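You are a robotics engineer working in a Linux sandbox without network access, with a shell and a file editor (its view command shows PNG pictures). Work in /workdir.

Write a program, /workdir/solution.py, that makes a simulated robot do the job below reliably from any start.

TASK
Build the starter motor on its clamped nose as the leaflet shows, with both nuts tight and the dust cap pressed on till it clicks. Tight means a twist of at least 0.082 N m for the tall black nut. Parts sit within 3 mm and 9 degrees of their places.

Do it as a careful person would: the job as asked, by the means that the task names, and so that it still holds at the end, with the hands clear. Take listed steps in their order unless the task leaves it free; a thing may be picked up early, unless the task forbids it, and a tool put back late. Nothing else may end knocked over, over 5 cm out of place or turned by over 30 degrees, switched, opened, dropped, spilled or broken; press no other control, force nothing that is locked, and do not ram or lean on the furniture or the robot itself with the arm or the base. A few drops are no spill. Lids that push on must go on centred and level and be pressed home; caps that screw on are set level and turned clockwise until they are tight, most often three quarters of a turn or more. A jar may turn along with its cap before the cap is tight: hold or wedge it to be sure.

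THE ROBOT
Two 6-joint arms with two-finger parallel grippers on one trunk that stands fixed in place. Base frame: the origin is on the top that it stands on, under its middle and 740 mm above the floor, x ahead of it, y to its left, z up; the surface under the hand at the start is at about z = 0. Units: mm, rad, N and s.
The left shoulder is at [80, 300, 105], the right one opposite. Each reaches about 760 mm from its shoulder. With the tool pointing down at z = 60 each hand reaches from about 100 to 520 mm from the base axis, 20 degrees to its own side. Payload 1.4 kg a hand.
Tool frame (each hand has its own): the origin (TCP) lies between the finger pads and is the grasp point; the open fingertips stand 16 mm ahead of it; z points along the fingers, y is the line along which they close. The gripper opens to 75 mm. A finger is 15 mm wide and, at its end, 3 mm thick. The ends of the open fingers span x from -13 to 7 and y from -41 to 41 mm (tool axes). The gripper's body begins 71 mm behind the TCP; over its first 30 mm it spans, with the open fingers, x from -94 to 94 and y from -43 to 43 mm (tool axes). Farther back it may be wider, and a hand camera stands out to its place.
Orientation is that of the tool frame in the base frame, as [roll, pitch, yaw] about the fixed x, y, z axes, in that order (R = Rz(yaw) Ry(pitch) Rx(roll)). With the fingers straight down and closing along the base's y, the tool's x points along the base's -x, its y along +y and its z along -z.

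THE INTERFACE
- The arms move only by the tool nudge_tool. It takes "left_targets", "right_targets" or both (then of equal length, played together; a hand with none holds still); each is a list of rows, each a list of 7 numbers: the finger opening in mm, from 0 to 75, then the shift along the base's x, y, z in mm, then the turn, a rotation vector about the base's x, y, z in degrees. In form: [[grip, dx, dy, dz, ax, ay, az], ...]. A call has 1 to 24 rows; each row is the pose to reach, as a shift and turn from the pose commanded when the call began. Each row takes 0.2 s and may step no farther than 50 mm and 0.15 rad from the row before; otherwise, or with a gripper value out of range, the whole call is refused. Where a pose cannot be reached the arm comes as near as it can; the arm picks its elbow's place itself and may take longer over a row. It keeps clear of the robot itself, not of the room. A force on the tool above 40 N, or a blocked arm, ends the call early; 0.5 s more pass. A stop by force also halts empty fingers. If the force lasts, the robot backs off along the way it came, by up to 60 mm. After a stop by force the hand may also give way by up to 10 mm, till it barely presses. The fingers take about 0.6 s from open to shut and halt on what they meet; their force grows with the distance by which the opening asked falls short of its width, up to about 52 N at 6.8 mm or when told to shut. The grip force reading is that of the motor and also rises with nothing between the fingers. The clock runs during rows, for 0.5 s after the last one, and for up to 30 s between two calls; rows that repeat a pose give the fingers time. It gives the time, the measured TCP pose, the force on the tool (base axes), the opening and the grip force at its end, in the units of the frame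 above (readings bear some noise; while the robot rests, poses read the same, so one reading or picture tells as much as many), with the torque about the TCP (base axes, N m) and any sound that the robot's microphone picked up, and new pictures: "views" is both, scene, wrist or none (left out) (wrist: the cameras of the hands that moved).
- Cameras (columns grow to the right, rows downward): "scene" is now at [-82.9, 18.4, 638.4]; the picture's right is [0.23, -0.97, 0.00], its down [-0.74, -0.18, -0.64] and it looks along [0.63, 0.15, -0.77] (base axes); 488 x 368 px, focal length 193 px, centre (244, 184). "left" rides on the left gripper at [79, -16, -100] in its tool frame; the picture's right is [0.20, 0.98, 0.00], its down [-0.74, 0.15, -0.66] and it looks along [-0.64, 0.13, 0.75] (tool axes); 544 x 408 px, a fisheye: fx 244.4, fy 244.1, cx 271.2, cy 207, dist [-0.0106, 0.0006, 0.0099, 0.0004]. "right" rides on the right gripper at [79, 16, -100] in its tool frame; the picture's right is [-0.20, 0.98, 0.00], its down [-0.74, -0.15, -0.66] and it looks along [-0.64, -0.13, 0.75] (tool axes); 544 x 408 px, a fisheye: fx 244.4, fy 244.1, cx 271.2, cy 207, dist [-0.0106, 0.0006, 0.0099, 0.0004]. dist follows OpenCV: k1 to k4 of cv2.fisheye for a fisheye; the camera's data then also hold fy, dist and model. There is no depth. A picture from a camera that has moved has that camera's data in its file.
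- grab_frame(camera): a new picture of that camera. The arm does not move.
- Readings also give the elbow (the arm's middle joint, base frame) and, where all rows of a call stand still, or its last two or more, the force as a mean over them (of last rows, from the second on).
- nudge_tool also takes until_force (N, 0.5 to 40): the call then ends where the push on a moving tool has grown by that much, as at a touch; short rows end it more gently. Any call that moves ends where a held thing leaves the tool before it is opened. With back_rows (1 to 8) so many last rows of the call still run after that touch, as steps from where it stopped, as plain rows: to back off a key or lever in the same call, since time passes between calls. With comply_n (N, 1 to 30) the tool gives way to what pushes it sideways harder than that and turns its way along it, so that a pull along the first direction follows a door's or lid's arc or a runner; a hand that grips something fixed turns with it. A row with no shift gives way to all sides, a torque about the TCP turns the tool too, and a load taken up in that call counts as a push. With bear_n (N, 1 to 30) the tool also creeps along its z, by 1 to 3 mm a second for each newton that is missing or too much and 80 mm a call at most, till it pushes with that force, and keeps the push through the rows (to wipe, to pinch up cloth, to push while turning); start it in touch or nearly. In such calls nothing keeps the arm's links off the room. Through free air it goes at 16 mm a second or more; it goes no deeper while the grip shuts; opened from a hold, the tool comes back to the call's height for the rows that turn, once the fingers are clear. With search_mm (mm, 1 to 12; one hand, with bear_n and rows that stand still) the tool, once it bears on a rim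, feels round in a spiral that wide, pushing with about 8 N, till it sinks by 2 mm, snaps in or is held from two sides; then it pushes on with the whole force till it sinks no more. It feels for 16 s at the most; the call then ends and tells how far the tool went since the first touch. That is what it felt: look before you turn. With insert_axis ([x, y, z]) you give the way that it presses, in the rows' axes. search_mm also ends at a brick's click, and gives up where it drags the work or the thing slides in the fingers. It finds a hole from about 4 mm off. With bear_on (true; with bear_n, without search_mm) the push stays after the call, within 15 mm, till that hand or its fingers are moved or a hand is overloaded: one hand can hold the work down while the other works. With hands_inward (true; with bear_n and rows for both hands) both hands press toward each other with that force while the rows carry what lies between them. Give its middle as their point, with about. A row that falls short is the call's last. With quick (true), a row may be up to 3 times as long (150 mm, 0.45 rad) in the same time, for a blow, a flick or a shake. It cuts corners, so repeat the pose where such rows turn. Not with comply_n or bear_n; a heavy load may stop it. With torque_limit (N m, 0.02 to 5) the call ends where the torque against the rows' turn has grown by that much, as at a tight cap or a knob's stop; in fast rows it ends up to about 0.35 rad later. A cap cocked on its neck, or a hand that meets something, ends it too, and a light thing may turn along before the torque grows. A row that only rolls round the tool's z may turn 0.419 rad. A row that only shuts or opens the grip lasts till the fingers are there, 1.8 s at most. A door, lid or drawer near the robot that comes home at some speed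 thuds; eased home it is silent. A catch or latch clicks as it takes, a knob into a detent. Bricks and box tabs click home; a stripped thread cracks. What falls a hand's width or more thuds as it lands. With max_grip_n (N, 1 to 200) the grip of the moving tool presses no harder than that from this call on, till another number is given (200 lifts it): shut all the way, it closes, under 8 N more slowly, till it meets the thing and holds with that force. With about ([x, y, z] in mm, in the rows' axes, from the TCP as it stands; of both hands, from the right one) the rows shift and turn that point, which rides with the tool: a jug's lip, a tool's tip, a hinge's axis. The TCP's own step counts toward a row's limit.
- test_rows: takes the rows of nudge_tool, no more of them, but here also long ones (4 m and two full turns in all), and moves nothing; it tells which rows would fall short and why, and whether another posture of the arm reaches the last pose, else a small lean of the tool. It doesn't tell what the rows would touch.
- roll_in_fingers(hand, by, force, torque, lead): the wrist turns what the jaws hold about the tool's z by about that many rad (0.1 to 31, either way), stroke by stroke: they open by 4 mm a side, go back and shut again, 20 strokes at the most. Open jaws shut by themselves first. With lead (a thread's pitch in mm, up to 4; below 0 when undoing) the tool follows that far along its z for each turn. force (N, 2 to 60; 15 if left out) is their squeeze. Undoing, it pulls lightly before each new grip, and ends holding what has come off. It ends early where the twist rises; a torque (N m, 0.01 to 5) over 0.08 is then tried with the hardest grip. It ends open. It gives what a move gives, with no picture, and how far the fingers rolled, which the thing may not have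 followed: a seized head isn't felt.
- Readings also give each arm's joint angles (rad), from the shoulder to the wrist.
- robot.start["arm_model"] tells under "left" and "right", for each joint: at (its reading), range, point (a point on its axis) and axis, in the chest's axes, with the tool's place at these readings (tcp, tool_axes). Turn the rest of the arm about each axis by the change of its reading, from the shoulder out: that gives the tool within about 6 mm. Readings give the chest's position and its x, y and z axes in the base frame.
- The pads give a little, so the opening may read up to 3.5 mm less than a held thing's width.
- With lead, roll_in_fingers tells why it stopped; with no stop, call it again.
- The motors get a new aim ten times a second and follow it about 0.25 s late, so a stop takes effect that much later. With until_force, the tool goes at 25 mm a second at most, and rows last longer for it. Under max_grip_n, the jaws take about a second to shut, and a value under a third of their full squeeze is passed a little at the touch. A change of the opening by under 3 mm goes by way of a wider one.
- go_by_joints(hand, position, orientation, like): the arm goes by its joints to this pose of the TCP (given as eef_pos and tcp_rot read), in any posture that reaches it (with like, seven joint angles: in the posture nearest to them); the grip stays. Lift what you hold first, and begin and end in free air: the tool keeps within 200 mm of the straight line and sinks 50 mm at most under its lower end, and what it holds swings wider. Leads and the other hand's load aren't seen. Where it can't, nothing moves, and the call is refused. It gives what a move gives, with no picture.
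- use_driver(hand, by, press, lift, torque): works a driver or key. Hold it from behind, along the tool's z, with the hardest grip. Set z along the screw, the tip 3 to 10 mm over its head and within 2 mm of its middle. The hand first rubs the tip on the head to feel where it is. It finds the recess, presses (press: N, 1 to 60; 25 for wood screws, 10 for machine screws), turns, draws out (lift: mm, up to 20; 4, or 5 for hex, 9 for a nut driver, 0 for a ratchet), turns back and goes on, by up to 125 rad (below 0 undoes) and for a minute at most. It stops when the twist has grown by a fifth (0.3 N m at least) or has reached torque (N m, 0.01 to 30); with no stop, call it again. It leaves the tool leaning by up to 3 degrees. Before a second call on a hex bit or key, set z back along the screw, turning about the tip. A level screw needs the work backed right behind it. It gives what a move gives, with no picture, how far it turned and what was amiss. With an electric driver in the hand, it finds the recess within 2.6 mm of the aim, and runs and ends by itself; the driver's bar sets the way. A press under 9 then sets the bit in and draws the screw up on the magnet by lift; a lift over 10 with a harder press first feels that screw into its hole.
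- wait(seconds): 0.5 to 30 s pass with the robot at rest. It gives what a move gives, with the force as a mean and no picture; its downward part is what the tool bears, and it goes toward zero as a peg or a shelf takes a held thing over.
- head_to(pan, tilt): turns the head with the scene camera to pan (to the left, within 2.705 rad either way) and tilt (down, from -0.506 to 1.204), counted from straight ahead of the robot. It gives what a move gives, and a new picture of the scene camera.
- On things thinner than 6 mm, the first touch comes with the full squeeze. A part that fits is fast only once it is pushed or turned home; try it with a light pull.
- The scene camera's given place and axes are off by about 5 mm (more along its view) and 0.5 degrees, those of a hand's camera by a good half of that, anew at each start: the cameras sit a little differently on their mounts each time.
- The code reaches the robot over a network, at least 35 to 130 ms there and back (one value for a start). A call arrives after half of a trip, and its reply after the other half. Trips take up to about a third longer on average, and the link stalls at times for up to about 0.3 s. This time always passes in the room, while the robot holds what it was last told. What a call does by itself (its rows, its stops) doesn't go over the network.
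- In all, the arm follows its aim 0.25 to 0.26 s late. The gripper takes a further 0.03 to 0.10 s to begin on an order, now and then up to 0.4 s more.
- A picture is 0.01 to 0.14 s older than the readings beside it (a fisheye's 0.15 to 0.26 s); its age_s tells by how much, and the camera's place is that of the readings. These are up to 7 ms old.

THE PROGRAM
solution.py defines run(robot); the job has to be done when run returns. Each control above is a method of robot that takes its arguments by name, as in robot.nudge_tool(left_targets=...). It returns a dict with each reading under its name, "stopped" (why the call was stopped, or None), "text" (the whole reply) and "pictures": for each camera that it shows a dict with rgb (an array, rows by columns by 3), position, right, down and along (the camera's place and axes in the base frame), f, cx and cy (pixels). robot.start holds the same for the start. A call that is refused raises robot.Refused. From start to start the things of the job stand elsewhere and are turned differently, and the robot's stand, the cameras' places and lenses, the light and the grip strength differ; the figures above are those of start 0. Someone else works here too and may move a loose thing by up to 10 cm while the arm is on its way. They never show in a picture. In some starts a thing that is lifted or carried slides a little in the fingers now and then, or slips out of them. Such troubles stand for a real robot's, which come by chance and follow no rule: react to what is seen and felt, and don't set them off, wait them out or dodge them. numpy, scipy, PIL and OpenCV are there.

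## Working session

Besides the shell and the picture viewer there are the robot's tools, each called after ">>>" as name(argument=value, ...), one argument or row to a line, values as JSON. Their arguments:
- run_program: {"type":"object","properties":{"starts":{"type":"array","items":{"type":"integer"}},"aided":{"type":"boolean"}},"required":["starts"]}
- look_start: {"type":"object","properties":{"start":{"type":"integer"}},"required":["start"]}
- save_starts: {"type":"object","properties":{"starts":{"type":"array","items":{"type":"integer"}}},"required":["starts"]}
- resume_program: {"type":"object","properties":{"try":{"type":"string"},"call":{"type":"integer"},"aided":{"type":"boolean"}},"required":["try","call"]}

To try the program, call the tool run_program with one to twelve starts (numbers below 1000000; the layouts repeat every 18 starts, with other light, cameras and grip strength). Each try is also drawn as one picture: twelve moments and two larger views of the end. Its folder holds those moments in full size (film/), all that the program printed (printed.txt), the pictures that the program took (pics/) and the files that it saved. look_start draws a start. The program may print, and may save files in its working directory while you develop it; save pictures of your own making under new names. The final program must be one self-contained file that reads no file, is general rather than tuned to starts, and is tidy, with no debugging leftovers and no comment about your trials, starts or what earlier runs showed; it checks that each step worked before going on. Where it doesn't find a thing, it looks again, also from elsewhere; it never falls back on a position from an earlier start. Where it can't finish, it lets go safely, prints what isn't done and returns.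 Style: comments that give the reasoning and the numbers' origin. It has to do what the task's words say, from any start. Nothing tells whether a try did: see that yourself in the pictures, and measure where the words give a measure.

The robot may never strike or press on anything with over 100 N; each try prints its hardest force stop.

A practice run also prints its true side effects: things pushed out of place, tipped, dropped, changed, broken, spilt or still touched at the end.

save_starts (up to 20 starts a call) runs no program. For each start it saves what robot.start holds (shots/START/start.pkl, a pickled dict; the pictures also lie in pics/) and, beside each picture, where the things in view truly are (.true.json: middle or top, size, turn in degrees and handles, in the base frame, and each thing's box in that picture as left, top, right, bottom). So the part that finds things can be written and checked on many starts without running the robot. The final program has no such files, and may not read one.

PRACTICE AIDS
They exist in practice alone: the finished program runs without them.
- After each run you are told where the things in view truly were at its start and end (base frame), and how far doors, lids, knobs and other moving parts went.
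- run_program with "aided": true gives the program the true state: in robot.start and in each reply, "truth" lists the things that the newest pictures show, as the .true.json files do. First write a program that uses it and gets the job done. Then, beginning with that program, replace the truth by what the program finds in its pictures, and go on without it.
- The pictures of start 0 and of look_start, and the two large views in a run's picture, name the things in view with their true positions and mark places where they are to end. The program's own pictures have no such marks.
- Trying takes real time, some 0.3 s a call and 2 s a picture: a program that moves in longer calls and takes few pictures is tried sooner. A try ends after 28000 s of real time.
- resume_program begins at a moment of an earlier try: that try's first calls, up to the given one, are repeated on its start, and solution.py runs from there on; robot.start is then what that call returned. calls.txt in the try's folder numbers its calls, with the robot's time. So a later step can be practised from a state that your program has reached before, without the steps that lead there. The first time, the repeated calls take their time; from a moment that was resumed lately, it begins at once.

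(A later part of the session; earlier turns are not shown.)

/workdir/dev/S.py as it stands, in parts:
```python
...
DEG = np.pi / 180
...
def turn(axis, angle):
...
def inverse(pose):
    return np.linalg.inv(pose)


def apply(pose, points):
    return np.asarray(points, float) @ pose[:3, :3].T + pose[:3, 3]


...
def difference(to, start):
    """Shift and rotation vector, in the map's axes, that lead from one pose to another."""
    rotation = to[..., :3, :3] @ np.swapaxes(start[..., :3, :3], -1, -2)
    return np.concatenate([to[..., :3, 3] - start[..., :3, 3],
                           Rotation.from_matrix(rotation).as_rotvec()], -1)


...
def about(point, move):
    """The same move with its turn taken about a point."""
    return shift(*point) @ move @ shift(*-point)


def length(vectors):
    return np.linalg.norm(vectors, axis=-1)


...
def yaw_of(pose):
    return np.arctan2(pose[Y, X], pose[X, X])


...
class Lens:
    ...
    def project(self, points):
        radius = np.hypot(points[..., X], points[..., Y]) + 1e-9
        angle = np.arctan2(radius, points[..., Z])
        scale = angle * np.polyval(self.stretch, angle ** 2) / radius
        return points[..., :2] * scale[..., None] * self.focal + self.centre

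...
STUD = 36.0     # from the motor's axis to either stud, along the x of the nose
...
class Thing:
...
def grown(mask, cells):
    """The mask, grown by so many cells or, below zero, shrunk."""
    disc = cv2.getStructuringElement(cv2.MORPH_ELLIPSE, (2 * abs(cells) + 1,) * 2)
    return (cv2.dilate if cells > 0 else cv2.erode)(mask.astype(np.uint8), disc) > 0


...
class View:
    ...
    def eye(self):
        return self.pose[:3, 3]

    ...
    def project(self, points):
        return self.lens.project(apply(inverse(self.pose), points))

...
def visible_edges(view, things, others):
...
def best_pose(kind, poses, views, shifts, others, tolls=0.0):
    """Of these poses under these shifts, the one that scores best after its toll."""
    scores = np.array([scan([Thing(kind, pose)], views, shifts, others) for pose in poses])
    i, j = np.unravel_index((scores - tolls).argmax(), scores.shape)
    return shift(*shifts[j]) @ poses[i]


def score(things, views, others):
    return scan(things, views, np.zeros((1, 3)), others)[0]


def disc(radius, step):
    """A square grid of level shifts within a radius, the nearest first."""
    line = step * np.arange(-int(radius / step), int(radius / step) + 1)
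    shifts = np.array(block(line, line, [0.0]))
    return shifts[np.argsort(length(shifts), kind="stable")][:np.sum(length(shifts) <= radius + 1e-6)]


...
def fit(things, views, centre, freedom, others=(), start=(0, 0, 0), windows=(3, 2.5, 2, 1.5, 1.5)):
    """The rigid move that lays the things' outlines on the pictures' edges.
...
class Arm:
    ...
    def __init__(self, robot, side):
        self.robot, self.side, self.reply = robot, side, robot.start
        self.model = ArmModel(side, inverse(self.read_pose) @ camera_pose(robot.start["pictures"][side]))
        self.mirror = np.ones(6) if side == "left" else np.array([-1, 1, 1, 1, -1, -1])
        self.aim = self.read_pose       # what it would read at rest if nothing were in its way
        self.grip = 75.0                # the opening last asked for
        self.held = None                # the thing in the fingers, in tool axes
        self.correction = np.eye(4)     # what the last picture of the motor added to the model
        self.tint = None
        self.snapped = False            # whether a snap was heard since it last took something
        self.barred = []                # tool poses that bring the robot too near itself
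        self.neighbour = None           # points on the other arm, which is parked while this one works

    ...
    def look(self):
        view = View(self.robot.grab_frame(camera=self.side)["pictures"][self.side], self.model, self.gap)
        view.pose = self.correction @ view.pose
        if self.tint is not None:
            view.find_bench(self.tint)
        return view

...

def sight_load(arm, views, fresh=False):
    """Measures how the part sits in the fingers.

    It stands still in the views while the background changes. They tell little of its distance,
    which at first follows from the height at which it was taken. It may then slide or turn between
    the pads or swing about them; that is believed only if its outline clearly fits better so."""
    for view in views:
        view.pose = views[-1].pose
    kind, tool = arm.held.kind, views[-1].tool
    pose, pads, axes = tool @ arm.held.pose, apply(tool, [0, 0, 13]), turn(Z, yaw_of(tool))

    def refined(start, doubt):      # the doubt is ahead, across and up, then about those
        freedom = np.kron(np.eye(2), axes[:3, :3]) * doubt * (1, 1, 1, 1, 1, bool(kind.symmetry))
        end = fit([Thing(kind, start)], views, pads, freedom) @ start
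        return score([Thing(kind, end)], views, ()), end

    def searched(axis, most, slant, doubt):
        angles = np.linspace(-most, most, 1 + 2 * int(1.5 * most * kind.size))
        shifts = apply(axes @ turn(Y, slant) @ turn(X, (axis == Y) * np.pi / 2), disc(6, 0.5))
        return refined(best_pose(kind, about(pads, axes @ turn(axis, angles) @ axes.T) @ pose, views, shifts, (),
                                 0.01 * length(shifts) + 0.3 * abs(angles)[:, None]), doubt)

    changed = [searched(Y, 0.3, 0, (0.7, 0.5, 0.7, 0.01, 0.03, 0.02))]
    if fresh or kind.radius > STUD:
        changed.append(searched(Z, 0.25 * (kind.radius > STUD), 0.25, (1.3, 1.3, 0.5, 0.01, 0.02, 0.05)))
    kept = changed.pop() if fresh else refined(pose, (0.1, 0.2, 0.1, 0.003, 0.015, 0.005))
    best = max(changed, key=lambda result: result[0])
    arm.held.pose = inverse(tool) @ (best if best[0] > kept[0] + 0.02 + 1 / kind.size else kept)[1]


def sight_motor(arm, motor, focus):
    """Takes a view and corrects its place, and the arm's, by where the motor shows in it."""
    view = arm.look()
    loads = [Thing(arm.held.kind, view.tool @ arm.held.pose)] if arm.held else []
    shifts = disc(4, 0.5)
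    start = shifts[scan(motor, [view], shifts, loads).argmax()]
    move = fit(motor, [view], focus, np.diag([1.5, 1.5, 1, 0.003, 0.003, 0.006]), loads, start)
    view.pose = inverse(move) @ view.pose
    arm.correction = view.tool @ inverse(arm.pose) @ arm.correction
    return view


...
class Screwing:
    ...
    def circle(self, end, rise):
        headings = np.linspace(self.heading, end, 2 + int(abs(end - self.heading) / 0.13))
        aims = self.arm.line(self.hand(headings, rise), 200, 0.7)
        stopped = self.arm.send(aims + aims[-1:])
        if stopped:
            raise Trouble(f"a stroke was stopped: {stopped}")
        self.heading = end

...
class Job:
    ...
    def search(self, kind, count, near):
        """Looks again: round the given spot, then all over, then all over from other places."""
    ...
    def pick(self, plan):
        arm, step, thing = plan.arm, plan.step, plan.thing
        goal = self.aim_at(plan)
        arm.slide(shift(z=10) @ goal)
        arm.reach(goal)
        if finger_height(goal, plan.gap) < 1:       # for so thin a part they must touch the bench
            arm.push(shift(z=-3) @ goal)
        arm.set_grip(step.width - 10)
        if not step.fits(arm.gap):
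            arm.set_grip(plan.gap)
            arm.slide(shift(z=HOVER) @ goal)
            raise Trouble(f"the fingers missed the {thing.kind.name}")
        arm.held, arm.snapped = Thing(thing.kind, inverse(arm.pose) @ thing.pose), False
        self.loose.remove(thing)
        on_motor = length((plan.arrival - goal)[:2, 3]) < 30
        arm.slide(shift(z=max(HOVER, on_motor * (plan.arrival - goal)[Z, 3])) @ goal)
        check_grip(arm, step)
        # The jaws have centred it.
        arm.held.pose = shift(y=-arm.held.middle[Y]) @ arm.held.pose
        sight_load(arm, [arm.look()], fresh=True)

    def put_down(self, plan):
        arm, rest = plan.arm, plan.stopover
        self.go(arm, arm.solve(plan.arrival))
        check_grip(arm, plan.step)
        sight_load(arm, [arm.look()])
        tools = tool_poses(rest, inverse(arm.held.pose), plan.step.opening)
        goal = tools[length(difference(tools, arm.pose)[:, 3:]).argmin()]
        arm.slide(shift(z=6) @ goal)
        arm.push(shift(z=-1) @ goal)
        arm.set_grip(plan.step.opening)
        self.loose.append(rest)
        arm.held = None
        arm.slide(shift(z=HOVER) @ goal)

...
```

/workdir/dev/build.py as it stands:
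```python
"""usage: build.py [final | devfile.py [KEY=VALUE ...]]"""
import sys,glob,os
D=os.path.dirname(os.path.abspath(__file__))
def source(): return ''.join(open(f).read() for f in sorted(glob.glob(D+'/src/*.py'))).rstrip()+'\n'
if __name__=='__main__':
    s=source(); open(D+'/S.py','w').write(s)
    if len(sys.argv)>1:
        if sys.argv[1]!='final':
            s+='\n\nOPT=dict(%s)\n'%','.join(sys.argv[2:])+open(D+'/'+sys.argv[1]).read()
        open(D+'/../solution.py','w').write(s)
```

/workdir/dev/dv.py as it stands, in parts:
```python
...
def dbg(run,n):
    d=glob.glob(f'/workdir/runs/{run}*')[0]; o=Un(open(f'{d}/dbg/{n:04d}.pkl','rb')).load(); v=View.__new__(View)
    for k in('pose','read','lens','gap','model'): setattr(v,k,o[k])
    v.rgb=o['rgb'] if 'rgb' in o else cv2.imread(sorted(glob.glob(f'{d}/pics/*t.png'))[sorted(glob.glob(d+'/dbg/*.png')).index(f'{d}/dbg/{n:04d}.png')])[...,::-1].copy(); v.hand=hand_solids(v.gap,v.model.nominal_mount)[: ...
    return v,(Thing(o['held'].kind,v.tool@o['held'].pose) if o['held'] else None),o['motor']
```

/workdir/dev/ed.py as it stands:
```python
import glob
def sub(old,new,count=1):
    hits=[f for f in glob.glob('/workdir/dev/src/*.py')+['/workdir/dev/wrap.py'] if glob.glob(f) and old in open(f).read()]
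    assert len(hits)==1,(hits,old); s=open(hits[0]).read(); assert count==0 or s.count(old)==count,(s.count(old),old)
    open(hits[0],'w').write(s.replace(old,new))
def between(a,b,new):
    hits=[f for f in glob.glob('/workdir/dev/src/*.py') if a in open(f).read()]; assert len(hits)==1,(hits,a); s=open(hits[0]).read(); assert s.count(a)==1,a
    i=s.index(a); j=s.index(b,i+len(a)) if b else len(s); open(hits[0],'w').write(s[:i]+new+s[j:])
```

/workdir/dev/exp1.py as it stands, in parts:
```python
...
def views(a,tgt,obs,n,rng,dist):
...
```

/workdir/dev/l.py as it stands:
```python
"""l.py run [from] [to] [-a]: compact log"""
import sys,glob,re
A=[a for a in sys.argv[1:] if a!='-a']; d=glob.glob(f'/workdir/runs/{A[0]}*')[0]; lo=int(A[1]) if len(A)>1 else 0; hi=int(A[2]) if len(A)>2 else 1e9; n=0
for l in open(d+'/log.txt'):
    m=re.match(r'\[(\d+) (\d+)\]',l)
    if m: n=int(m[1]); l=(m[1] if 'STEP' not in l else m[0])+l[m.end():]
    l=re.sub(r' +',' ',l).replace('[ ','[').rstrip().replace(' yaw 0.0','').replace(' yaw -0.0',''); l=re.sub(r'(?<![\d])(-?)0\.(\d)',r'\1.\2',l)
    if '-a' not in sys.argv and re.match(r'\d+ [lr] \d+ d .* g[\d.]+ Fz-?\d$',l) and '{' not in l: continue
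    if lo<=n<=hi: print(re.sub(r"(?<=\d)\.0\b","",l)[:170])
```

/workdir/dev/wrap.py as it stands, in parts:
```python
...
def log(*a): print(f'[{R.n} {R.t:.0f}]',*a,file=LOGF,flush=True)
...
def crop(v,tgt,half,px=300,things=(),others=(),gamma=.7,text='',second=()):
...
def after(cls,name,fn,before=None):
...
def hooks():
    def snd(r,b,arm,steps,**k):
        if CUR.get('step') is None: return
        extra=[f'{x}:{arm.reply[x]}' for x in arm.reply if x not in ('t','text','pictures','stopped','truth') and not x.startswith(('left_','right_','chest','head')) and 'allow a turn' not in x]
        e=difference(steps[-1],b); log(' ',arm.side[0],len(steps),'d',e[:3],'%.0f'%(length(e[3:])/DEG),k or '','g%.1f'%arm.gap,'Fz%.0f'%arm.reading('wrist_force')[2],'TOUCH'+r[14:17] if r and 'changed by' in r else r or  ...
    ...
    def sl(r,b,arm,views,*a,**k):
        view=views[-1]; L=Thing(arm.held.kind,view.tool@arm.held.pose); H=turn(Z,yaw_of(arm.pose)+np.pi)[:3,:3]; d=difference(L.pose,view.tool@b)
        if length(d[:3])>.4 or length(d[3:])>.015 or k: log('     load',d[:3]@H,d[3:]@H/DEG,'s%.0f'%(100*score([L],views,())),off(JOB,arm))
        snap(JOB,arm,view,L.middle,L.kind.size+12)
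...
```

View /workdir/tmp/a.png

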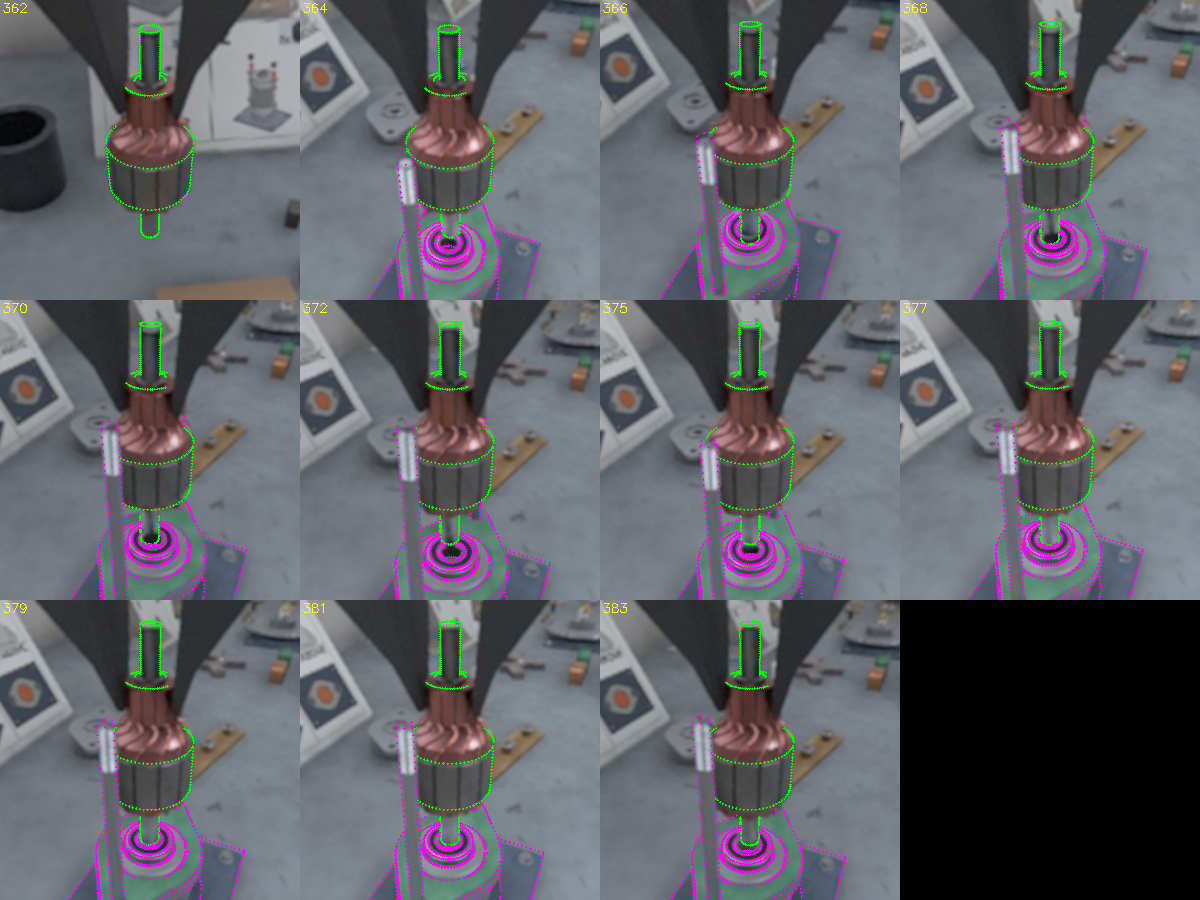

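```bash
cd /workdir/dev && cat dv.py z.py m.py p.py; ls ../runs | tail -32 | tr '\n' ' '; python l.py 031_start19 355 470 | cut -c1-110 | head -70
```

```text
from surv import *
KINDS=[v for v in vars(S).values() if isinstance(v,Kind)]; BY={k.name:k for k in KINDS}
def grid(ims,n):
    h=max(i.shape[0] for i in ims); w=max(i.shape[1] for i in ims)
    ims=[cv2.copyMakeBorder(i,0,h-i.shape[0],0,w-i.shape[1],0) for i in ims]
    ims=ims+[np.zeros_like(ims[0])]*(-len(ims)%n)
    return np.vstack([np.hstack(ims[i:i+n]) for i in range(0,len(ims),n)])
def crop(v,tgt,half,px=300,things=(),others=(),gamma=.7,text='',second=()):
    d=np.asarray(tgt,float)-v.eye; D=length(d); z=d/D; x=unit(np.cross(z,[0,0,1.])); y=np.cross(z,x)
    a=(np.arange(px)-(px-1)/2)*2*half/px
    o=sample(v.rgb,v.project(np.asarray(tgt)+a[None,:,None]*x+a[:,None,None]*y),cv2.INTER_CUBIC)
    o=np.ascontiguousarray((255*(o[...,::-1]/255.)**gamma).astype(np.uint8))
    for A,B,c in((things,[*others,*second],(0,255,0)),(second,[*others,*things],(255,0,255))):
      if A:
        Q=visible_edges(v,A,B)[0]-v.eye
        for q in np.stack([Q@x,Q@y],-1)/(Q@z)[...,None]*D*px/2/half+(px-1)/2: cv2.circle(o,tuple((q*8).astype(int).tolist()),5,c,-1,cv2.LINE_8,3)
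    cv2.putText(o,text,(2,12),0,.42,(0,255,255),1)
    return o
def truth_thing(t):
    k=BY[t['name']]
    if t['tilt']>45: return None
    return Thing(k,shift(*t['centre'][:2],t['foot_top_z'][0])@turn(Z,t['yaw']*DEG))
import glob
class Un(pickle.Unpickler):
    def persistent_load(s,i): return None if i=='robot' else BY[i[1:]] if i[0]=='K' else STEPS[int(i[1:])] if i[0]=='S' else getattr(S,i[1:])
def dbg(run,n):
    d=glob.glob(f'/workdir/runs/{run}*')[0]; o=Un(open(f'{d}/dbg/{n:04d}.pkl','rb')).load(); v=View.__new__(View)
    for k in('pose','read','lens','gap','model'): setattr(v,k,o[k])
    v.rgb=o['rgb'] if 'rgb' in o else cv2.imread(sorted(glob.glob(f'{d}/pics/*t.png'))[sorted(glob.glob(d+'/dbg/*.png')).index(f'{d}/dbg/{n:04d}.png')])[...,::-1].copy(); v.hand=hand_solids(v.gap,v.model.nominal_mount)[:4]; v.clear=v.clear_pixels(6).astype(np.uint8); v.edges=edge_field(v.rgb); v.find_bench(o['tint'])
    return v,(Thing(o['held'].kind,v.tool@o['held'].pose) if o['held'] else None),o['motor']
"""z.py run px half n... : larger crops with overlays"""
from dv import *
import sys
run,px,half=sys.argv[1],int(sys.argv[2]),float(sys.argv[3]); ims=[]
for n in sys.argv[4:]:
    plain=n.endswith('p'); v,L,motor=dbg(run,int(n.rstrip('p'))); c=L.middle if L else motor[-1].middle
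    o=crop(v,c,half,px,[L] if L and not plain else [],(),text=n,second=() if plain else motor); ims.append(o[px//5:-px//5])
cv2.imwrite('/workdir/tmp/a.png',grid(ims,max(1,1200//px)))
"""m.py run n1 n2 ... : montage of dbg crops (or a-b range)"""
import sys,cv2,glob,os,numpy as np
d=glob.glob(f'/workdir/runs/{sys.argv[1]}*')[0]; fs=sorted(glob.glob(d+'/dbg/*.png')); sel=[]
for a in sys.argv[2:]:
    lo,hi=(a.split('-')*2)[:2] if '-' not in a else a.split('-'); sel+=[f for f in fs if int(lo)<=int(os.path.basename(f)[:4])<=int(hi)]
ims=[cv2.imread(f) for f in sel][:12]; n=min(4,len(ims)); ims+=[0*ims[0]]*(-len(ims)%n)
cv2.imwrite('/workdir/tmp/a.png',np.vstack([np.hstack(ims[i:i+n]) for i in range(0,len(ims),n)]))
"""p.py run:call ... : centre crops of raw pics taken at these calls"""
import sys,glob,cv2,numpy as np,os
ims=[]
for a in sys.argv[1:]:
    r,n=a.split(':'); d=glob.glob(f'/workdir/runs/{r}*')[0]; calls=[int(l.split()[0]) for l in open(d+'/calls.txt') if 'grab_frame' in l]
    fs=sorted(glob.glob(d+'/pics/*.png'),key=lambda f:int(os.path.basename(f).split('_')[0])); fs=fs[len(fs)-len(calls):]
    for k in n.split(','):
        im=cv2.imread(fs[calls.index(int(k))]); h=int(os.environ.get('H',50)); o=cv2.resize(im[180-int(h*.8):180+int(h*.8),272-h:272+h],(300,240),interpolation=cv2.INTER_CUBIC); cv2.putText(o,r[-2:]+':'+k,(2,12),0,.42,(0,255,255),1); ims.append(o)
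ims+=[0*ims[0]]*(-len(ims)%4); cv2.imwrite('/workdir/tmp/a.png',np.vstack([np.hstack(ims[i:i+4]) for i in range(0,len(ims),4)]))
008_start0 009_start0 010_start0 011_start0 012_start0 013_start0 014_start0 015_start0 016_start0 017_start0 018_start0 019_start0 020_start0 021_start0 022_start0 023_start0 024_start0 025_start0 026_start0 027_start19 027_start20 027_start21 027_start22 028_start19 029_start19 030_start20 031_start19 031_start21 031_start26 031_start27 031_start38 031_start40 355 l 4 d [-1.4 .5 -19.7] 0 g32.1 Fz1 stops so far:1
356 l 3 d [.2 -.6 -10.2] 0 g32.1 Fz2 stops so far:1
357 l 3 d [-.1 -.5 -1.1] 0 g32.1 Fz2 stops so far:1
358 probe open [-1 -.4] s36 hand [-5.4 .4 90.8] tip 73.8
359 l 2 d [.0 .0 .0] 0 g19.1 Fz-1 stops so far:1
360 probe shut [1.3 -.2] s36 hand [-5.4 -.2 89.9] tip 72.9
361 l 5 d [.2 -.1 29.9] 0 g19.1 Fz-4 stops so far:1
362 load [2.3 -.6 -.0] [-.2 -.4 -.0] s43
363 l 18 d [-90.9 -179.8 43.1] 62 g19.1 Fz-2 stops so far:1
364 line_up m1.7/50 [-.9 -1.4 36.2]
365 l 3 d [.1 -.1 -7.5] 0 g19.1 Fz-2 stops so far:1
366 line_up m1.1/49 [-2 -1.5 29.1]
366 load [-8.2 -.7 .9] [-.6 5.9 -.0] s37 [-10.2 -2.2 30] rot[6.3 .8 -.0]
367 l 4 d [.7 .4 -1.7] 6 g19.1 Fz-1 stops so far:1
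368 line_up m.7/49 [-2.8 .9 27.8]
369 l 3 d [.2 -1 .5] 0 g19.1 Fz-5 stops so far:1
370 line_up m.1/47 [-2.1 1.1 28]
371 l 4 d [-.4 -.8 -7.5] 0 g19.4 Fz6 stops so far:1
372 peck m1.2/47 [8 2 26.3] rot[-1.6 -.4 .0]
373 l 3 d [2.9 -3.9 8.2] 2 g19.4 Fz-5 stops so far:1
374 l 3 d [-5.1 7.3 7.6] 2 g19.4 Fz-6 stops so far:1
375 line_up m1.3/45 [-1.9 -.1 35.3]
376 l 3 d [-.6 -.9 -6.6] 0 g19.4 Fz-1 stops so far:1
377 line_up m1.1/46 [-3.1 -1.2 29.6]
377 load [-1.1 -.1 -.1] [-.0 .8 .0] s31 [-4.3 -1.3 29.5]
378 l 3 d [-.3 -.6 -.4] 1 g19.4 Fz-2 stops so far:1
379 line_up m.3/45 [-3.1 -.7 28.4]
380 l 3 d [.0 -.2 .4] 0 g19.4 Fz-0 stops so far:1
381 line_up m.8/46 [-2.5 -1 28.8]
382 l 4 d [.3 -.1 -8] 0 g19.4 Fz4 stops so far:1
383 peck m.8/43 [3.5 -.8 25.7]
384 l 3 d [1.2 -2.9 8] 1 g19.4 Fz-4 stops so far:1
385 l 3 d [-1.7 5.5 7.5] 1 g19.4 Fz-4 stops so far:1
386 line_up m.9/41 [-1.3 -.8 36.9]
387 l 3 d [.3 .2 -7.7] 0 g19.4 Fz-2 stops so far:1
388 line_up m.4/43 [-3.4 -1 29.9]
388 load [-5 .3 -.9] [.1 4.1 .0] s32 [-8.4 -.7 29] rot[4.2 -.0 .0]
389 l 3 d [-.7 1.1 -.3] 4 g19.4 Fz-0 stops so far:1
390 line_up m.4/45 [-5.3 -1.6 27]
391 l 3 d [.6 -.7 1] 0 g19.4 Fz-0 stops so far:1
392 line_up m.6/45 [-3.6 -.6 28.2]
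393 l 4 d [-.3 -.8 -7.6] 0 g19.4 Fz4 stops so far:1
394 peck m1.4/42 [.5 -.3 24.7]
395 l 3 d [-.1 -1.8 6.9] 1 g19.4 Fz-3 stops so far:1
396 l 3 d [-.8 .7 8.2] 1 g19.4 Fz-5 stops so far:1
397 line_up m.8/44 [-1 -1.5 37.4]
398 l 3 d [.2 -.8 -8.2] 0 g19.4 Fz-1 stops so far:1
399 line_up m.4/43 [-3.2 -2.5 29.2]
399 load [-2.1 .0 -.0] [.0 1.5 -.0] s33 [-5.2 -2.5 29.2] rot[1.8 .3 .0]
400 l 3 d [.6 -.5 -.3] 2 g19.4 Fz-1 stops so far:1
401 line_up m1.3/43 [-2.8 -2.5 27.4]
402 l 3 d [1.4 -.0 .7] 0 g19.4 Fz-5 stops so far:1
403 line_up m.2/43 [-2.5 -1.6 28.2]
404 l 4 d [.3 -.6 -7.7] 0 g19.4 Fz-0 stops so far:1
405 peck m.4/41 [3.5 -.4 23]
406 l 7 d [1 -1 -20.3] 1 {'until_force': 9} g19.4 Fz-1 stops so far:1
407 l 3 d [-.0 -.0 -3] 0 g19.4 Fz0 stops so far:1
408 sink m.8/36 [2.7 .1 -.9] rot[-1.2 .1 .0]
409 l 2 d [.0 .0 .0] 0 g23.3 Fz-0 stops so far:1
410 l 4 d [2.1 -4.1 18.6] 2 g23.3 Fz-2 stops so far:1
411 l 6 d [4.9 -5.5 23.4] 2 g23.3 Fz0 stops so far:1
412 g m2/40
412 SEAT ok s30
[412 519] STEP 3 black magnet can cpu 75
414 plan 3 left cost .1 lean 25
415 l 24 d [156.2 261.8 -81.6] 93 g65.6 Fz0 stops so far:1
416 like [416.6 282.9 25] [-2 -.2 .0] 0 L48 s48 p91
417 l 4 d [-2.8 3.1 -22.4] 1 g65.6 Fz2 stops so far:1
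418 l 3 d [-.7 1 -10.5] 0 g65.6 Fz2 stops so far:1
419 probe open [-1.4 -.8] s36 hand [-4.3 -1 52.9] tip 35.9
```

```bash
cd /workdir/dev && export OMP_NUM_THREADS=1 && cat > t_load.py <<'E'
"""replay all in-hand sightings"""
from dv import *
import re,os
def cases(run):
    d=glob.glob(f'/workdir/runs/{run}*')[0]; L=[l for l in open(d+'/log.txt') if l[0]=='[']; ref=None; prev=None; out=[]; state=0
    for i,l in enumerate(L):
        n=int(l[1:].split()[0]); w=l.split(']',1)[1].split()
        if not w: continue
        if w[0]=='like': ref=None; state=0
        if w[0]=='load' and ref is None: ref=n; state=0
        if w[0]=='line_up':
            if state==0: prev=n; state=1
            elif state==1: out.append((ref,prev,n)); state=2
        if w[0]=='peck': state=0
    return out
def both(held,views,others=()):
    for view in views: view.pose=views[-1].pose
    kind,tool=held.kind,views[-1].tool
    pose, pads, axes = tool @ held.pose, apply(tool, [0, 0, 13]), turn(Z, yaw_of(tool))
    def refined(start, doubt):
        freedom = np.kron(np.eye(2), axes[:3, :3]) * doubt * (1, 1, 1, 1, 1, bool(kind.symmetry))
        end = fit([Thing(kind, start)], views, pads, freedom) @ start
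        return score([Thing(kind, end)], views, ()), end
    def searched(axis, most, slant, doubt):
        angles = np.linspace(-most, most, 1 + 2 * int(1.5 * most * kind.size))
        shifts = apply(axes @ turn(Y, slant) @ turn(X, (axis == Y) * np.pi / 2), disc(6, 0.5))
        return refined(best_pose(kind, about(pads, axes @ turn(axis, angles) @ axes.T) @ pose, views, shifts, (), 0.01 * length(shifts) + 0.3 * abs(angles)[:, None]), doubt)
    return score([Thing(kind,pose)],views,()),refined(pose, (0.1, 0.2, 0.1, 0.003, 0.015, 0.005)),searched(Y, 0.3, 0, (0.7, 0.5, 0.7, 0.01, 0.03, 0.02)),pose,axes
def mask_of(v,L):
    m=np.zeros(v.rgb.shape[:2],np.uint8)
    for p in v.project(visible_edges(v,[L],())[0]): cv2.circle(m,tuple(p.round().astype(int).tolist()),2,1,-1)
    return m>0
def same(v0,L0,v):
    m=mask_of(v0,L0); a=np.float32(v0.edges)[m]; c=np.zeros((9,9))
    for i in range(9):
        for j in range(9):
            b=np.float32(np.roll(v.edges,(4-i,4-j),(0,1)))[m]; c[i,j]=(a*b).sum()/np.sqrt((a*a).sum()*(b*b).sum())
    i,j=np.unravel_index(c.argmax(),c.shape); return c[4,4],c.max(),(i-4,j-4)
if __name__=='__main__':
  for run in sys.argv[1:]:
    last=None
    for ref,a,b in cases(run):
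        if ref==last: continue
        last=ref
        v0,L0,_=dbg(run,ref); v1,L1,motor=dbg(run,a); v2,_,_=dbg(run,b); held=Thing(L1.kind,inverse(v1.tool)@L1.pose)
        c=same(v0,L0,v1)
        s0,k,ch,pose,ax=both(held,[v1,v2]); H=-ax[:3,:3]*[1,1,-1]
        f=lambda r:'%2.0f %s %4.1f'%(100*r[0],str(difference(r[1],pose)[:3]@H),(difference(r[1],pose)[3:]@H)[1]/DEG)
        print(run[1:3]+run[-2:],b,L1.kind.name.split()[-1][:4],'ref %2.0f now %2.0f'%(100*score([L0],[v0],()),100*s0),'kept',f(k),'chg',f(ch),'same %.0f %.0f'%(100*c[0],100*c[1]),*c[2])
E
python - <<'E'
import re
s=open('/workdir/dev/dv.py').read()
if 'floatmode' not in s: open('/workdir/dev/dv.py','a').write("np.set_printoptions(suppress=True,linewidth=200,precision=1,floatmode='fixed')\n")
E
(python t_load.py 027_start19 027_start21 027_start20 027_start22 > ../tmp/o1.txt 2>&1 &  python t_load.py 031_start19 031_start21 031_start26 031_start27 031_start38 031_start40 > ../tmp/o2.txt 2>&1; wait); cat ../tmp/o1.txt ../tmp/o2.txt | sed 's/  */ /g; s/\[ /[/g; s/-0\.0/0/g; s/0\.0/0/g; s/ 0\./ ./g; s/-0\./-./g' | sort -k3,3
```

```text
2721 240 arma ref 36 now 31 kept 31 [-.2 .2 -.1] .1 chg 35 [-3.9 .4 -.2] 2.4 same 56 56 0 0
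2722 146 arma ref 39 now 27 kept 28 [0 0 -.1] 0 chg 30 [-2.2 -.1 -.1] 1.2 same 53 53 0 0
3119 366 arma ref 43 now 29 kept 29 [-.3 -.1 0] .2 chg 37 [-8.2 -.7 .9] 5.9 same 60 60 0 0
3121 635 arma ref 37 now 32 kept 32 [-.5 .1 0] .4 chg 37 [-3.2 .3 .1] 1.8 same 65 65 0 0
2719 70 bear ref 30 now 14 kept 16 [0 0 -.1] 0 chg 35 [2.5 0 3.0] -9.4 same 60 60 0 0
2720 70 bear ref 38 now 35 kept 35 [0.1 0 .1] -.3 chg 35 [-.1 .1 .1] -.3 same 59 59 0 0
2721 516 bear ref 33 now 44 kept 44 [0.1 0 0] -.4 chg 44 [0.2 -.1 -.1] -.6 same 60 60 0 0
2721 73 bear ref 33 now 25 kept 26 [-.2 0 0] .9 chg 42 [-1.5 0 1.2] -.9 same 61 61 0 0
2722 69 bear ref 31 now 32 kept 36 [0.2 -.2 .2] -.8 chg 39 [-.4 -.4 .5] -.3 same 61 61 0 0
3119 274 bear ref 19 now 37 kept 37 [0 0 0] .1 chg 37 [0 .1 0] .2 same 39 39 0 0
3119 74 bear ref 39 now 34 kept 35 [0 0 0] 0 chg 34 [-.1 .1 .1] .6 same 70 70 0 0
3121 166 bear ref 25 now 34 kept 37 [0.2 -.1 .2] -.7 chg 36 [0.4 -.1 .2] -.4 same 51 51 0 0
3121 350 bear ref 35 now 39 kept 39 [0 .1 0] .3 chg 40 [0.2 .1 -.1] .3 same 70 70 0 0
3121 488 bear ref 35 now 38 kept 39 [-.1 -.1 .1] .5 chg 39 [0.5 -.2 0] .8 same 60 60 0 0
3121 74 bear ref 31 now 22 kept 28 [0.3 0 .3] -1.7 chg 34 [-1.7 -.1 1.2] -.7 same 62 62 0 0
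3126 74 bear ref 30 now 38 kept 38 [0 0 0] 0 chg 38 [0.3 .1 0] 0 same 52 52 0 0
3138 144 bear ref 41 now 38 kept 38 [0 .1 0] .1 chg 38 [-.3 .1 .1] .2 same 62 62 0 0
3140 153 bear ref 39 now 34 kept 36 [-.1 0 0] .8 chg 36 [0.7 -.1 -.1] .9 same 66 66 0 0
2721 362 brus ref 50 now 21 kept 21 [0 0 0] .1 chg 22 [-.5 .1 -.2] -.5 same 60 60 0 0
2721 392 brus ref 48 now 30 kept 30 [0 0 0] .1 chg 31 [-.1 0 0] .3 same 79 79 0 0
2721 414 brus ref 39 now 23 kept 24 [0 0 0] 0 chg 25 [0.1 0 .3] .4 same 49 49 0 0
2721 453 brus ref 52 now 25 kept 26 [0 .2 0] .1 chg 30 [2.3 .1 -1.4] .6 same 53 53 0 0
2722 325 brus ref 53 now 44 kept 44 [0 0 0] 0 chg 44 [0 0 0] -.1 same 96 96 0 0
2722 357 brus ref 44 now 46 kept 47 [0 0 0] .1 chg 51 [0.3 0 -.4] -.1 same 91 91 0 0
2722 376 brus ref 33 now 30 kept 31 [-.1 .1 -.1] .3 chg 31 [-.6 .2 -.1] .6 same 38 39 0 1
2721 260 can ref 67 now 54 kept 54 [-.1 0 0] .2 chg 55 [0.1 0 -.2] .4 same 77 77 0 0
2722 281 can ref 65 now 52 kept 54 [-.1 .1 -.1] .1 chg 55 [-.4 .1 -.1] .1 same 71 71 0 0
3119 428 can ref 55 now 23 kept 26 [-.6 0 0] .8 chg 63 [0.7 .6 -4.3] -.3 same 40 64 -4 0
3121 688 can ref 66 now 52 kept 52 [0 0 .1] .1 chg 52 [0 .1 .1] .1 same 75 75 0 0
2721 969 cap ref 65 now 42 kept 44 [0.1 0 -.1] -.9 chg 48 [0.9 .1 -.5] -2.2 same 71 71 0 0
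2721 495 cove ref 49 now 44 kept 44 [0 0 0] 0 chg 45 [0.2 0 -.3] -.1 same 79 79 0 0
2721 121 gask ref 64 now 58 kept 59 [0 0 0] 0 chg 59 [0.3 0 -.1] -.1 same 86 86 0 0
2721 216 gask ref 67 now 66 kept 66 [0 0 0] 0 chg 66 [-.1 0 0] 0 same 87 87 0 0
2722 123 gask ref 62 now 47 kept 51 [0 -.1 -.1] .4 chg 57 [1.2 0 -1.0] -.1 same 70 72 0 -1
3119 340 gask ref 67 now 56 kept 56 [0 0 0] -.1 chg 56 [0.1 0 -.2] -.3 same 88 88 0 0
3121 597 gask ref 64 now 63 kept 64 [0 0 -.1] 0 chg 66 [0.7 .1 -.5] -.3 same 88 88 0 0
3126 115 gask ref 44 now 42 kept 42 [0 0 0] 0 chg 42 [-.3 0 .2] .3 same 86 86 0 0
2721 579 nut ref 38 now 41 kept 41 [0 0 0] -.1 chg 41 [0 0 0] -.3 same 85 85 0 0
2721 598 nut ref 37 now 50 kept 50 [0 0 0] 0 chg 50 [0.1 0 -.2] .1 same 67 67 0 0
2721 342 plat ref 46 now 51 kept 51 [0 0 0] 0 chg 51 [0.2 0 -.1] -.1 same 86 86 0 0
2722 304 plat ref 49 now 39 kept 42 [-.1 -.1 -.1] .1 chg 44 [0.8 0 -.8] -.2 same 77 77 0 0
3119 459 plat ref 43 now 43 kept 44 [0 -.1 0] -.1 chg 44 [0.3 -.1 -.2] -.2 same 85 85 0 0
3121 718 plat ref 50 now 44 kept 44 [0 0 -.1] -.1 chg 46 [0.9 .1 -.6] -.4 same 85 85 0 0
2721 473 wash ref 59 now 49 kept 49 [0 0 0] 0 chg 48 [0.1 -.1 0] .1 same 88 88 0 0
2721 538 wash ref 39 now 39 kept 39 [0 0 0] -.1 chg 39 [0.1 -.1 .1] -.1 same 69 69 0 0
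2721 560 wash ref 40 now 45 kept 45 [0 -.1 0] .2 chg 45 [0 -.2 0] .5 same 82 82 0 0
```

```bash
cd /workdir/dev && export OMP_NUM_THREADS=1 && rm -f ../tmp/a.png && cat > x2.py <<'E'
from t_load import *
ims=[]
for run,ns in (('031_start19',(362,364,366)),('027_start21',None),('031_start21',None)):
    if ns is None: ns=[c for c in cases(run) if c[2] in (240,635)][0]
    v0,L0,_=dbg(run,ns[0]); held=inverse(v0.tool)@L0.pose
    for n in ns[:3 if run=='031_start19' else 2]:
        v,_,_=dbg(run,n); L=Thing(L0.kind,v.tool@held)
        o=crop(v,apply(L.pose,[0,0,58]),58,860,[L],text=str(n)); ims.append(o[:,325:535])
cv2.imwrite('/workdir/tmp/a.png',np.hstack(ims))
E
python x2.py
```

```text
(no output)
```

View /workdir/tmp/a.png

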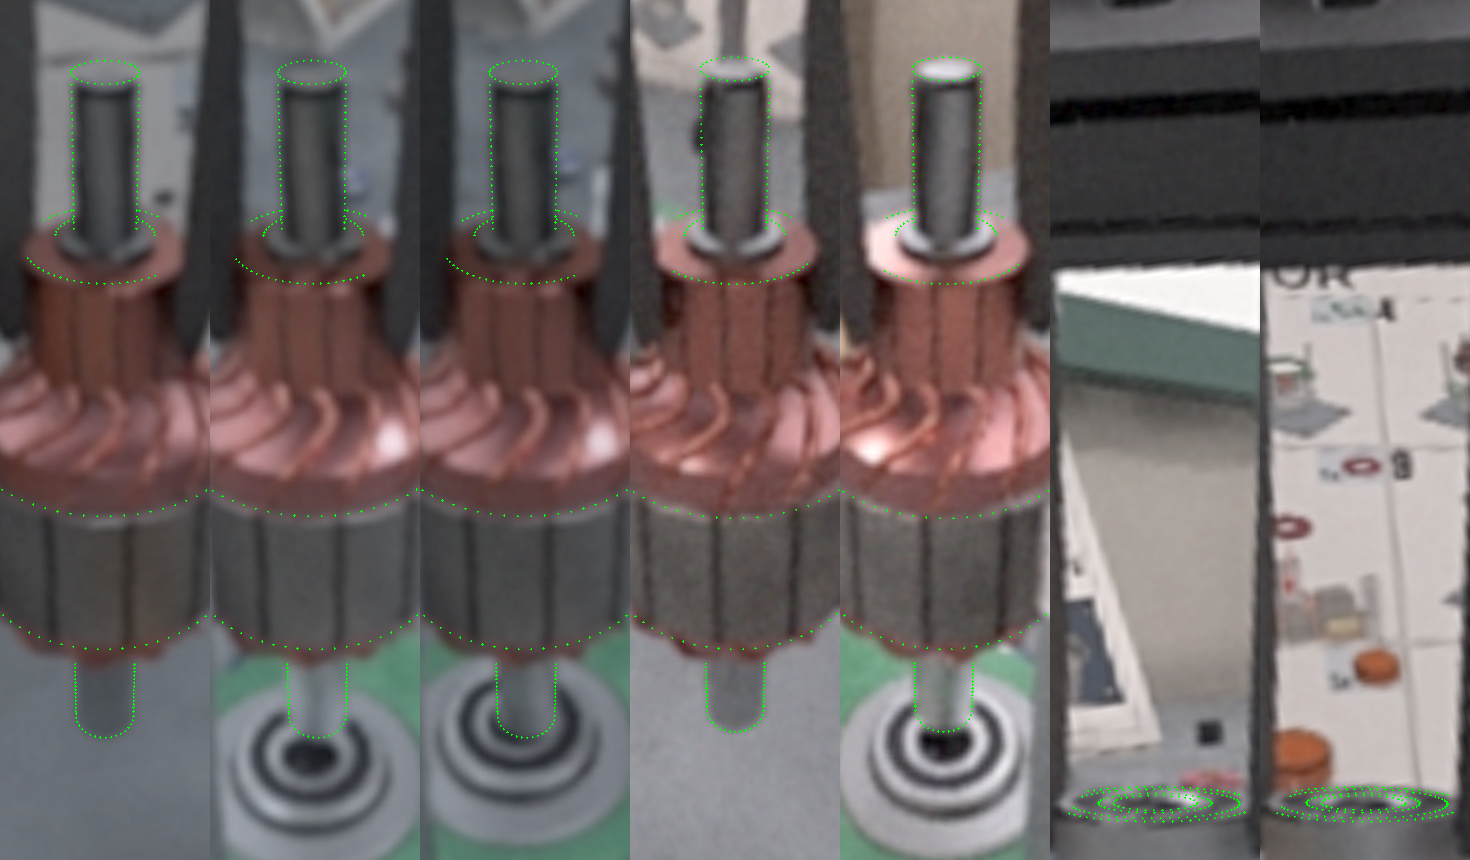

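```bash
cd /workdir/dev && cat > pk.py <<'E'
"""pk.py runs: pecks, compactly"""
import sys,glob,re,collections
rows=collections.defaultdict(list)
for a in sys.argv[1:]:
  for d in sorted(glob.glob(f'/workdir/runs/{a}*')):
    cur=None
    for l in open(d+'/log.txt'):
        if 'STEP' in l: name=' '.join(l.split('cpu')[0].split()[4:]); name=name[:3]+name.split()[-1][:4]; cur=[]; rows[name].append((d.split('start')[1],cur))
        m=re.search(r'(line_up|peck|load) .*?(?:/\d+|s\d+) \[([^\]]*)\]',l)
        if m and cur is not None:
            v=[float(x) for x in m[2].split()]
            if m[1]=='peck': cur.append('%.1f,%.1f>%.1f,%.1f%s'%(*last[:2],*v[:2],'+' if last[2]-v[2]>6.2 else '/%.0f'%(last[2]-v[2])))
            else: last=v
for k,v in rows.items():
    print(k,' | '.join(s+': '+' '.join(c[:4])+(' ..%d'%len(c) if len(c)>4 else '') for s,c in v if c).replace('0.','.').replace('-.0','0').replace('.0',''))
E
python pk.py 027 031
```

```text
larbear 19: .4,-.1>-1.4,.4/6 | 20: -.8,.1>1.9,-.1/4 .1,.7>3.8,.2/6 -.8,-.5>4.6,.6/5 .2,-.9>1.7,.1/5 ..8 | 21: .8,-.3>4.8,-.4/5 -.9,.1>4.4,-.4/5 -.7,.5>4.5,-.3/6 -.5,-.3>4.5,-.4/6 | 22: 2.1,-.3>6.4,0/3 -.6,-.2>7,-3/1 -.6,-.2>6.6,-3/1 -.3,-1.4>3.6,1.2/5 | 19: -.6,.7>1.1,-.2/5 .4,.9>3.3,.6+ -1.9,.3>-.5,-.5/3 .1,.3>.6,-.3/2 ..9 | 19: -.7,-.1>.6,-.3/6 | 21: .5,.7>2.2,-2/3 -1.2,1.1>.7,.1/5 -2.4,1.5>1.2,-1.6/6 -1.5,.6>.5,-.3/5 ..9 | 21: 1.3,-.2>1.7,-1.6/4 -2.8,1.5>1.6,-.9/3 -2.7,1.2>-.1,-.9/5 -1.3,.4>.5,-1.1/5 ..9 | 21: .2,.1>-.5,.1+ .2,-1.6>.3,.1/4 -.5,-.5>-.7,.2+ 2.1,-.9>6.3,.9/1 ..9 | 21: -.4,.1>-.4,.6/3 .8,-1>1.7,.6/3 -3.9,-.6>-1.3,-.1/4 .5,-.3>2.6,.1/3 ..7 | 26: -.7,.1>1,.2/4 -.6,.1>-.3,-.2/6 | 38: -.6,>1,.1/3 -.4,-.4>.6,0/3 -2.5,-.1>-2.3,.4/4 .5,>.2,-.6/4 ..9 | 40: -1.1,-.9>2.5,-2/2 -1.7,1.8>-.2,-.3+ -1,1>-.2,/5 -1.1,1.6>.6,.1/4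 ..9
gregask 21: .5,-.5>1.6,-.8/4 .9,-.9>1.7,-.4/5 .3,.6>1.8,-1/2 -.9,.5>1.7,-.6/4 | 21: -.8,-.5>-.3,.1+ | 22: 0,-.3>-.6,-.6+ | 19: .5,-.8>,-.5+ | 21: .2,-.1>.5,.1/4 -.9,-.8>-1.4,.3+ | 26: .2,.9>.5,-.6/5 -.1,.5>-.3,/4 -.8,.4>-.2,-.6/4 ,1.4>.7,1/5 ..9
staarma 21: -.3,-.7>-.6,+ | 22: .6,-3.2>2,-4.7+ -3.1,1.1>3.4,-2.4+ 5.3,1.4>5.2,1.4+ | 19: -2.1,1.1>8,2/2 -2.5,-1>3.5,-.8/3 -3.6,-.6>.5,-.3/4 -2.5,-1.6>3.5,-.4/5 | 21: -.3,-.9>.8,-1.4/1 -.9,.3>.6,/4 -.4,1.1>-3.1,.8+
blacan 21: -.5,-.4>,1.2+ | 22: -1,.7>1.1,.6+ | 19: 1.4,1.1>-.9,.1+ | 21: -.4,.9>.4,.7+
broplat 21: -.2,-.9>.5,-.8+ | 22: .3,.7>-.5,-.3+ | 19: -.4,.8>.3,.4+ | 21: -.9,-.3>-.5,+
carbrus 21: -.2,.9>.4,.4+ | 21: .4,-.8>0,-.5+ | 21: -.9,-.3>-.9,-.3+ | 21: -.8,-.1>-.7,.4+ | 22: ,1>-.2,1/3 -.3,.2>-1.1,.1+ | 22: -.1,-.3>-.1,-.3+ | 22: -.4,-.1>.3,.5+
redwash 21: -.5,0>-.3,+
allcove 21: -.1,0>-.1,-.5+
smabear 21: .1,-.4>-.2,+
stewash 21: 1.3,-.2>-.3,-.7+ | 21: -.7,-.6>-.5,-.5+
talnut 21: -.5,.1>.3,.4+ | 21: .2,.9>1.7,1.2/6 -.7,-.3>-1.7,-.7+
oracap 21: -.6,0>-1.6,-1.5+ -.2,.6>-1.3,.5+
```

```bash
cd /workdir/dev && export OMP_NUM_THREADS=1 && cat > e1.py <<'E'
from ed import *
between('def sight_load(','def sight_motor','''def has_moved(held, before, after):
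    """Whether the held thing's edges show elsewhere than they did, by half a pixel or more."""
    points, _ = visible_edges(before, [Thing(held.kind, before.tool @ held.pose)], ())
    near = np.zeros(before.clear.shape, bool)
    near[tuple(before.project(points).round().astype(int).T[::-1])] = True
    patch = np.float32(before.edges * grown(near, 2)[..., None])[8:-8, 8:-8]
    scores = cv2.matchTemplate(np.float32(after.edges), patch, cv2.TM_CCORR)
    return scores.argmax() != scores.size // 2


def sight_load(arm, views):
    """Measures how the part sits in the fingers.

    It stands still in the views while the background changes. They tell little of its distance,
    which at first follows from the height at which it was taken. It may then slide or turn between
    the pads or swing about them; that is believed only if its outline clearly fits better so."""
    fresh, last = arm.first_sight is None, views[-1]
    views = [view for view in [arm.first_sight] + views[:-1] if view and not has_moved(arm.held, view, last)] + [last]
    stirred, arm.first_sight = arm.first_sight is not views[0], views[0]
    for view in views:
        view.pose = last.pose
    kind, tool = arm.held.kind, last.tool
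    pose, pads, axes = tool @ arm.held.pose, apply(tool, [0, 0, 13]), turn(Z, yaw_of(tool))
    lever = max(30, length(pose[:3, 3] - pads))

    def refined(start, doubt):      # the doubt is ahead, across and up, then about those
        freedom = np.kron(np.eye(2), axes[:3, :3]) * doubt * (1, 1, 1, 1, 30 / lever, bool(kind.symmetry))
        end = fit([Thing(kind, start)], views, pads, freedom) @ start
        return score([Thing(kind, end)], views, ()), end

    def searched(axis, most, slant, doubt):
        angles = np.linspace(-most, most, 1 + 2 * int(1.5 * most * kind.size))
        shifts = apply(axes @ turn(Y, slant) @ turn(X, (axis == Y) * np.pi / 2), disc(6, 0.5))
        return refined(best_pose(kind, about(pads, axes @ turn(axis, angles) @ axes.T) @ pose, views, shifts, (),
                                 0.01 * (length(shifts) + lever * abs(angles)[:, None])), doubt)

    changed = [searched(Y, 0.3 * stirred, 0, (0.7, 0.5, 0.7, 0.01, 0.03 if stirred else 0.01, 0.02))]
    if fresh or stirred and kind.radius > STUD:
        changed.append(searched(Z, 0.25 * (kind.radius > STUD), 0.25, (1.3, 1.3, 0.5, 0.01, 0.02, 0.05)))
    kept = changed.pop() if fresh else refined(pose, (0.1, 0.2, 0.1, 0.003, 0.01, 0.005))
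    best = max(changed, key=lambda result: result[0])
    arm.held.pose = inverse(tool) @ (best if best[0] > kept[0] + 0.02 + 1 / kind.size else kept)[1]


''')
sub("""        self.correction = np.eye(4)     # what""","""        self.first_sight = None         # the first view in which it sat there as it does now
        self.correction = np.eye(4)     # what""")
sub("""        arm.held, arm.snapped = Thing(thing.kind, inverse(arm.pose) @ thing.pose), False
""","""        arm.held = Thing(thing.kind, inverse(arm.pose) @ thing.pose)
        arm.first_sight, arm.snapped = None, False
""")
sub("sight_load(arm, [arm.look()], fresh=True)","sight_load(arm, [arm.look()])")
sub("or length(d[3:])>.015 or k:","or length(d[3:])>.015 or arm.first_sight in views:")
sub("""'stopped','truth')""","""'stopped','truth','stops so far')""")
E
python e1.py; python build.py wrap.py views=1 stop=5
```

```text
(no output)
```

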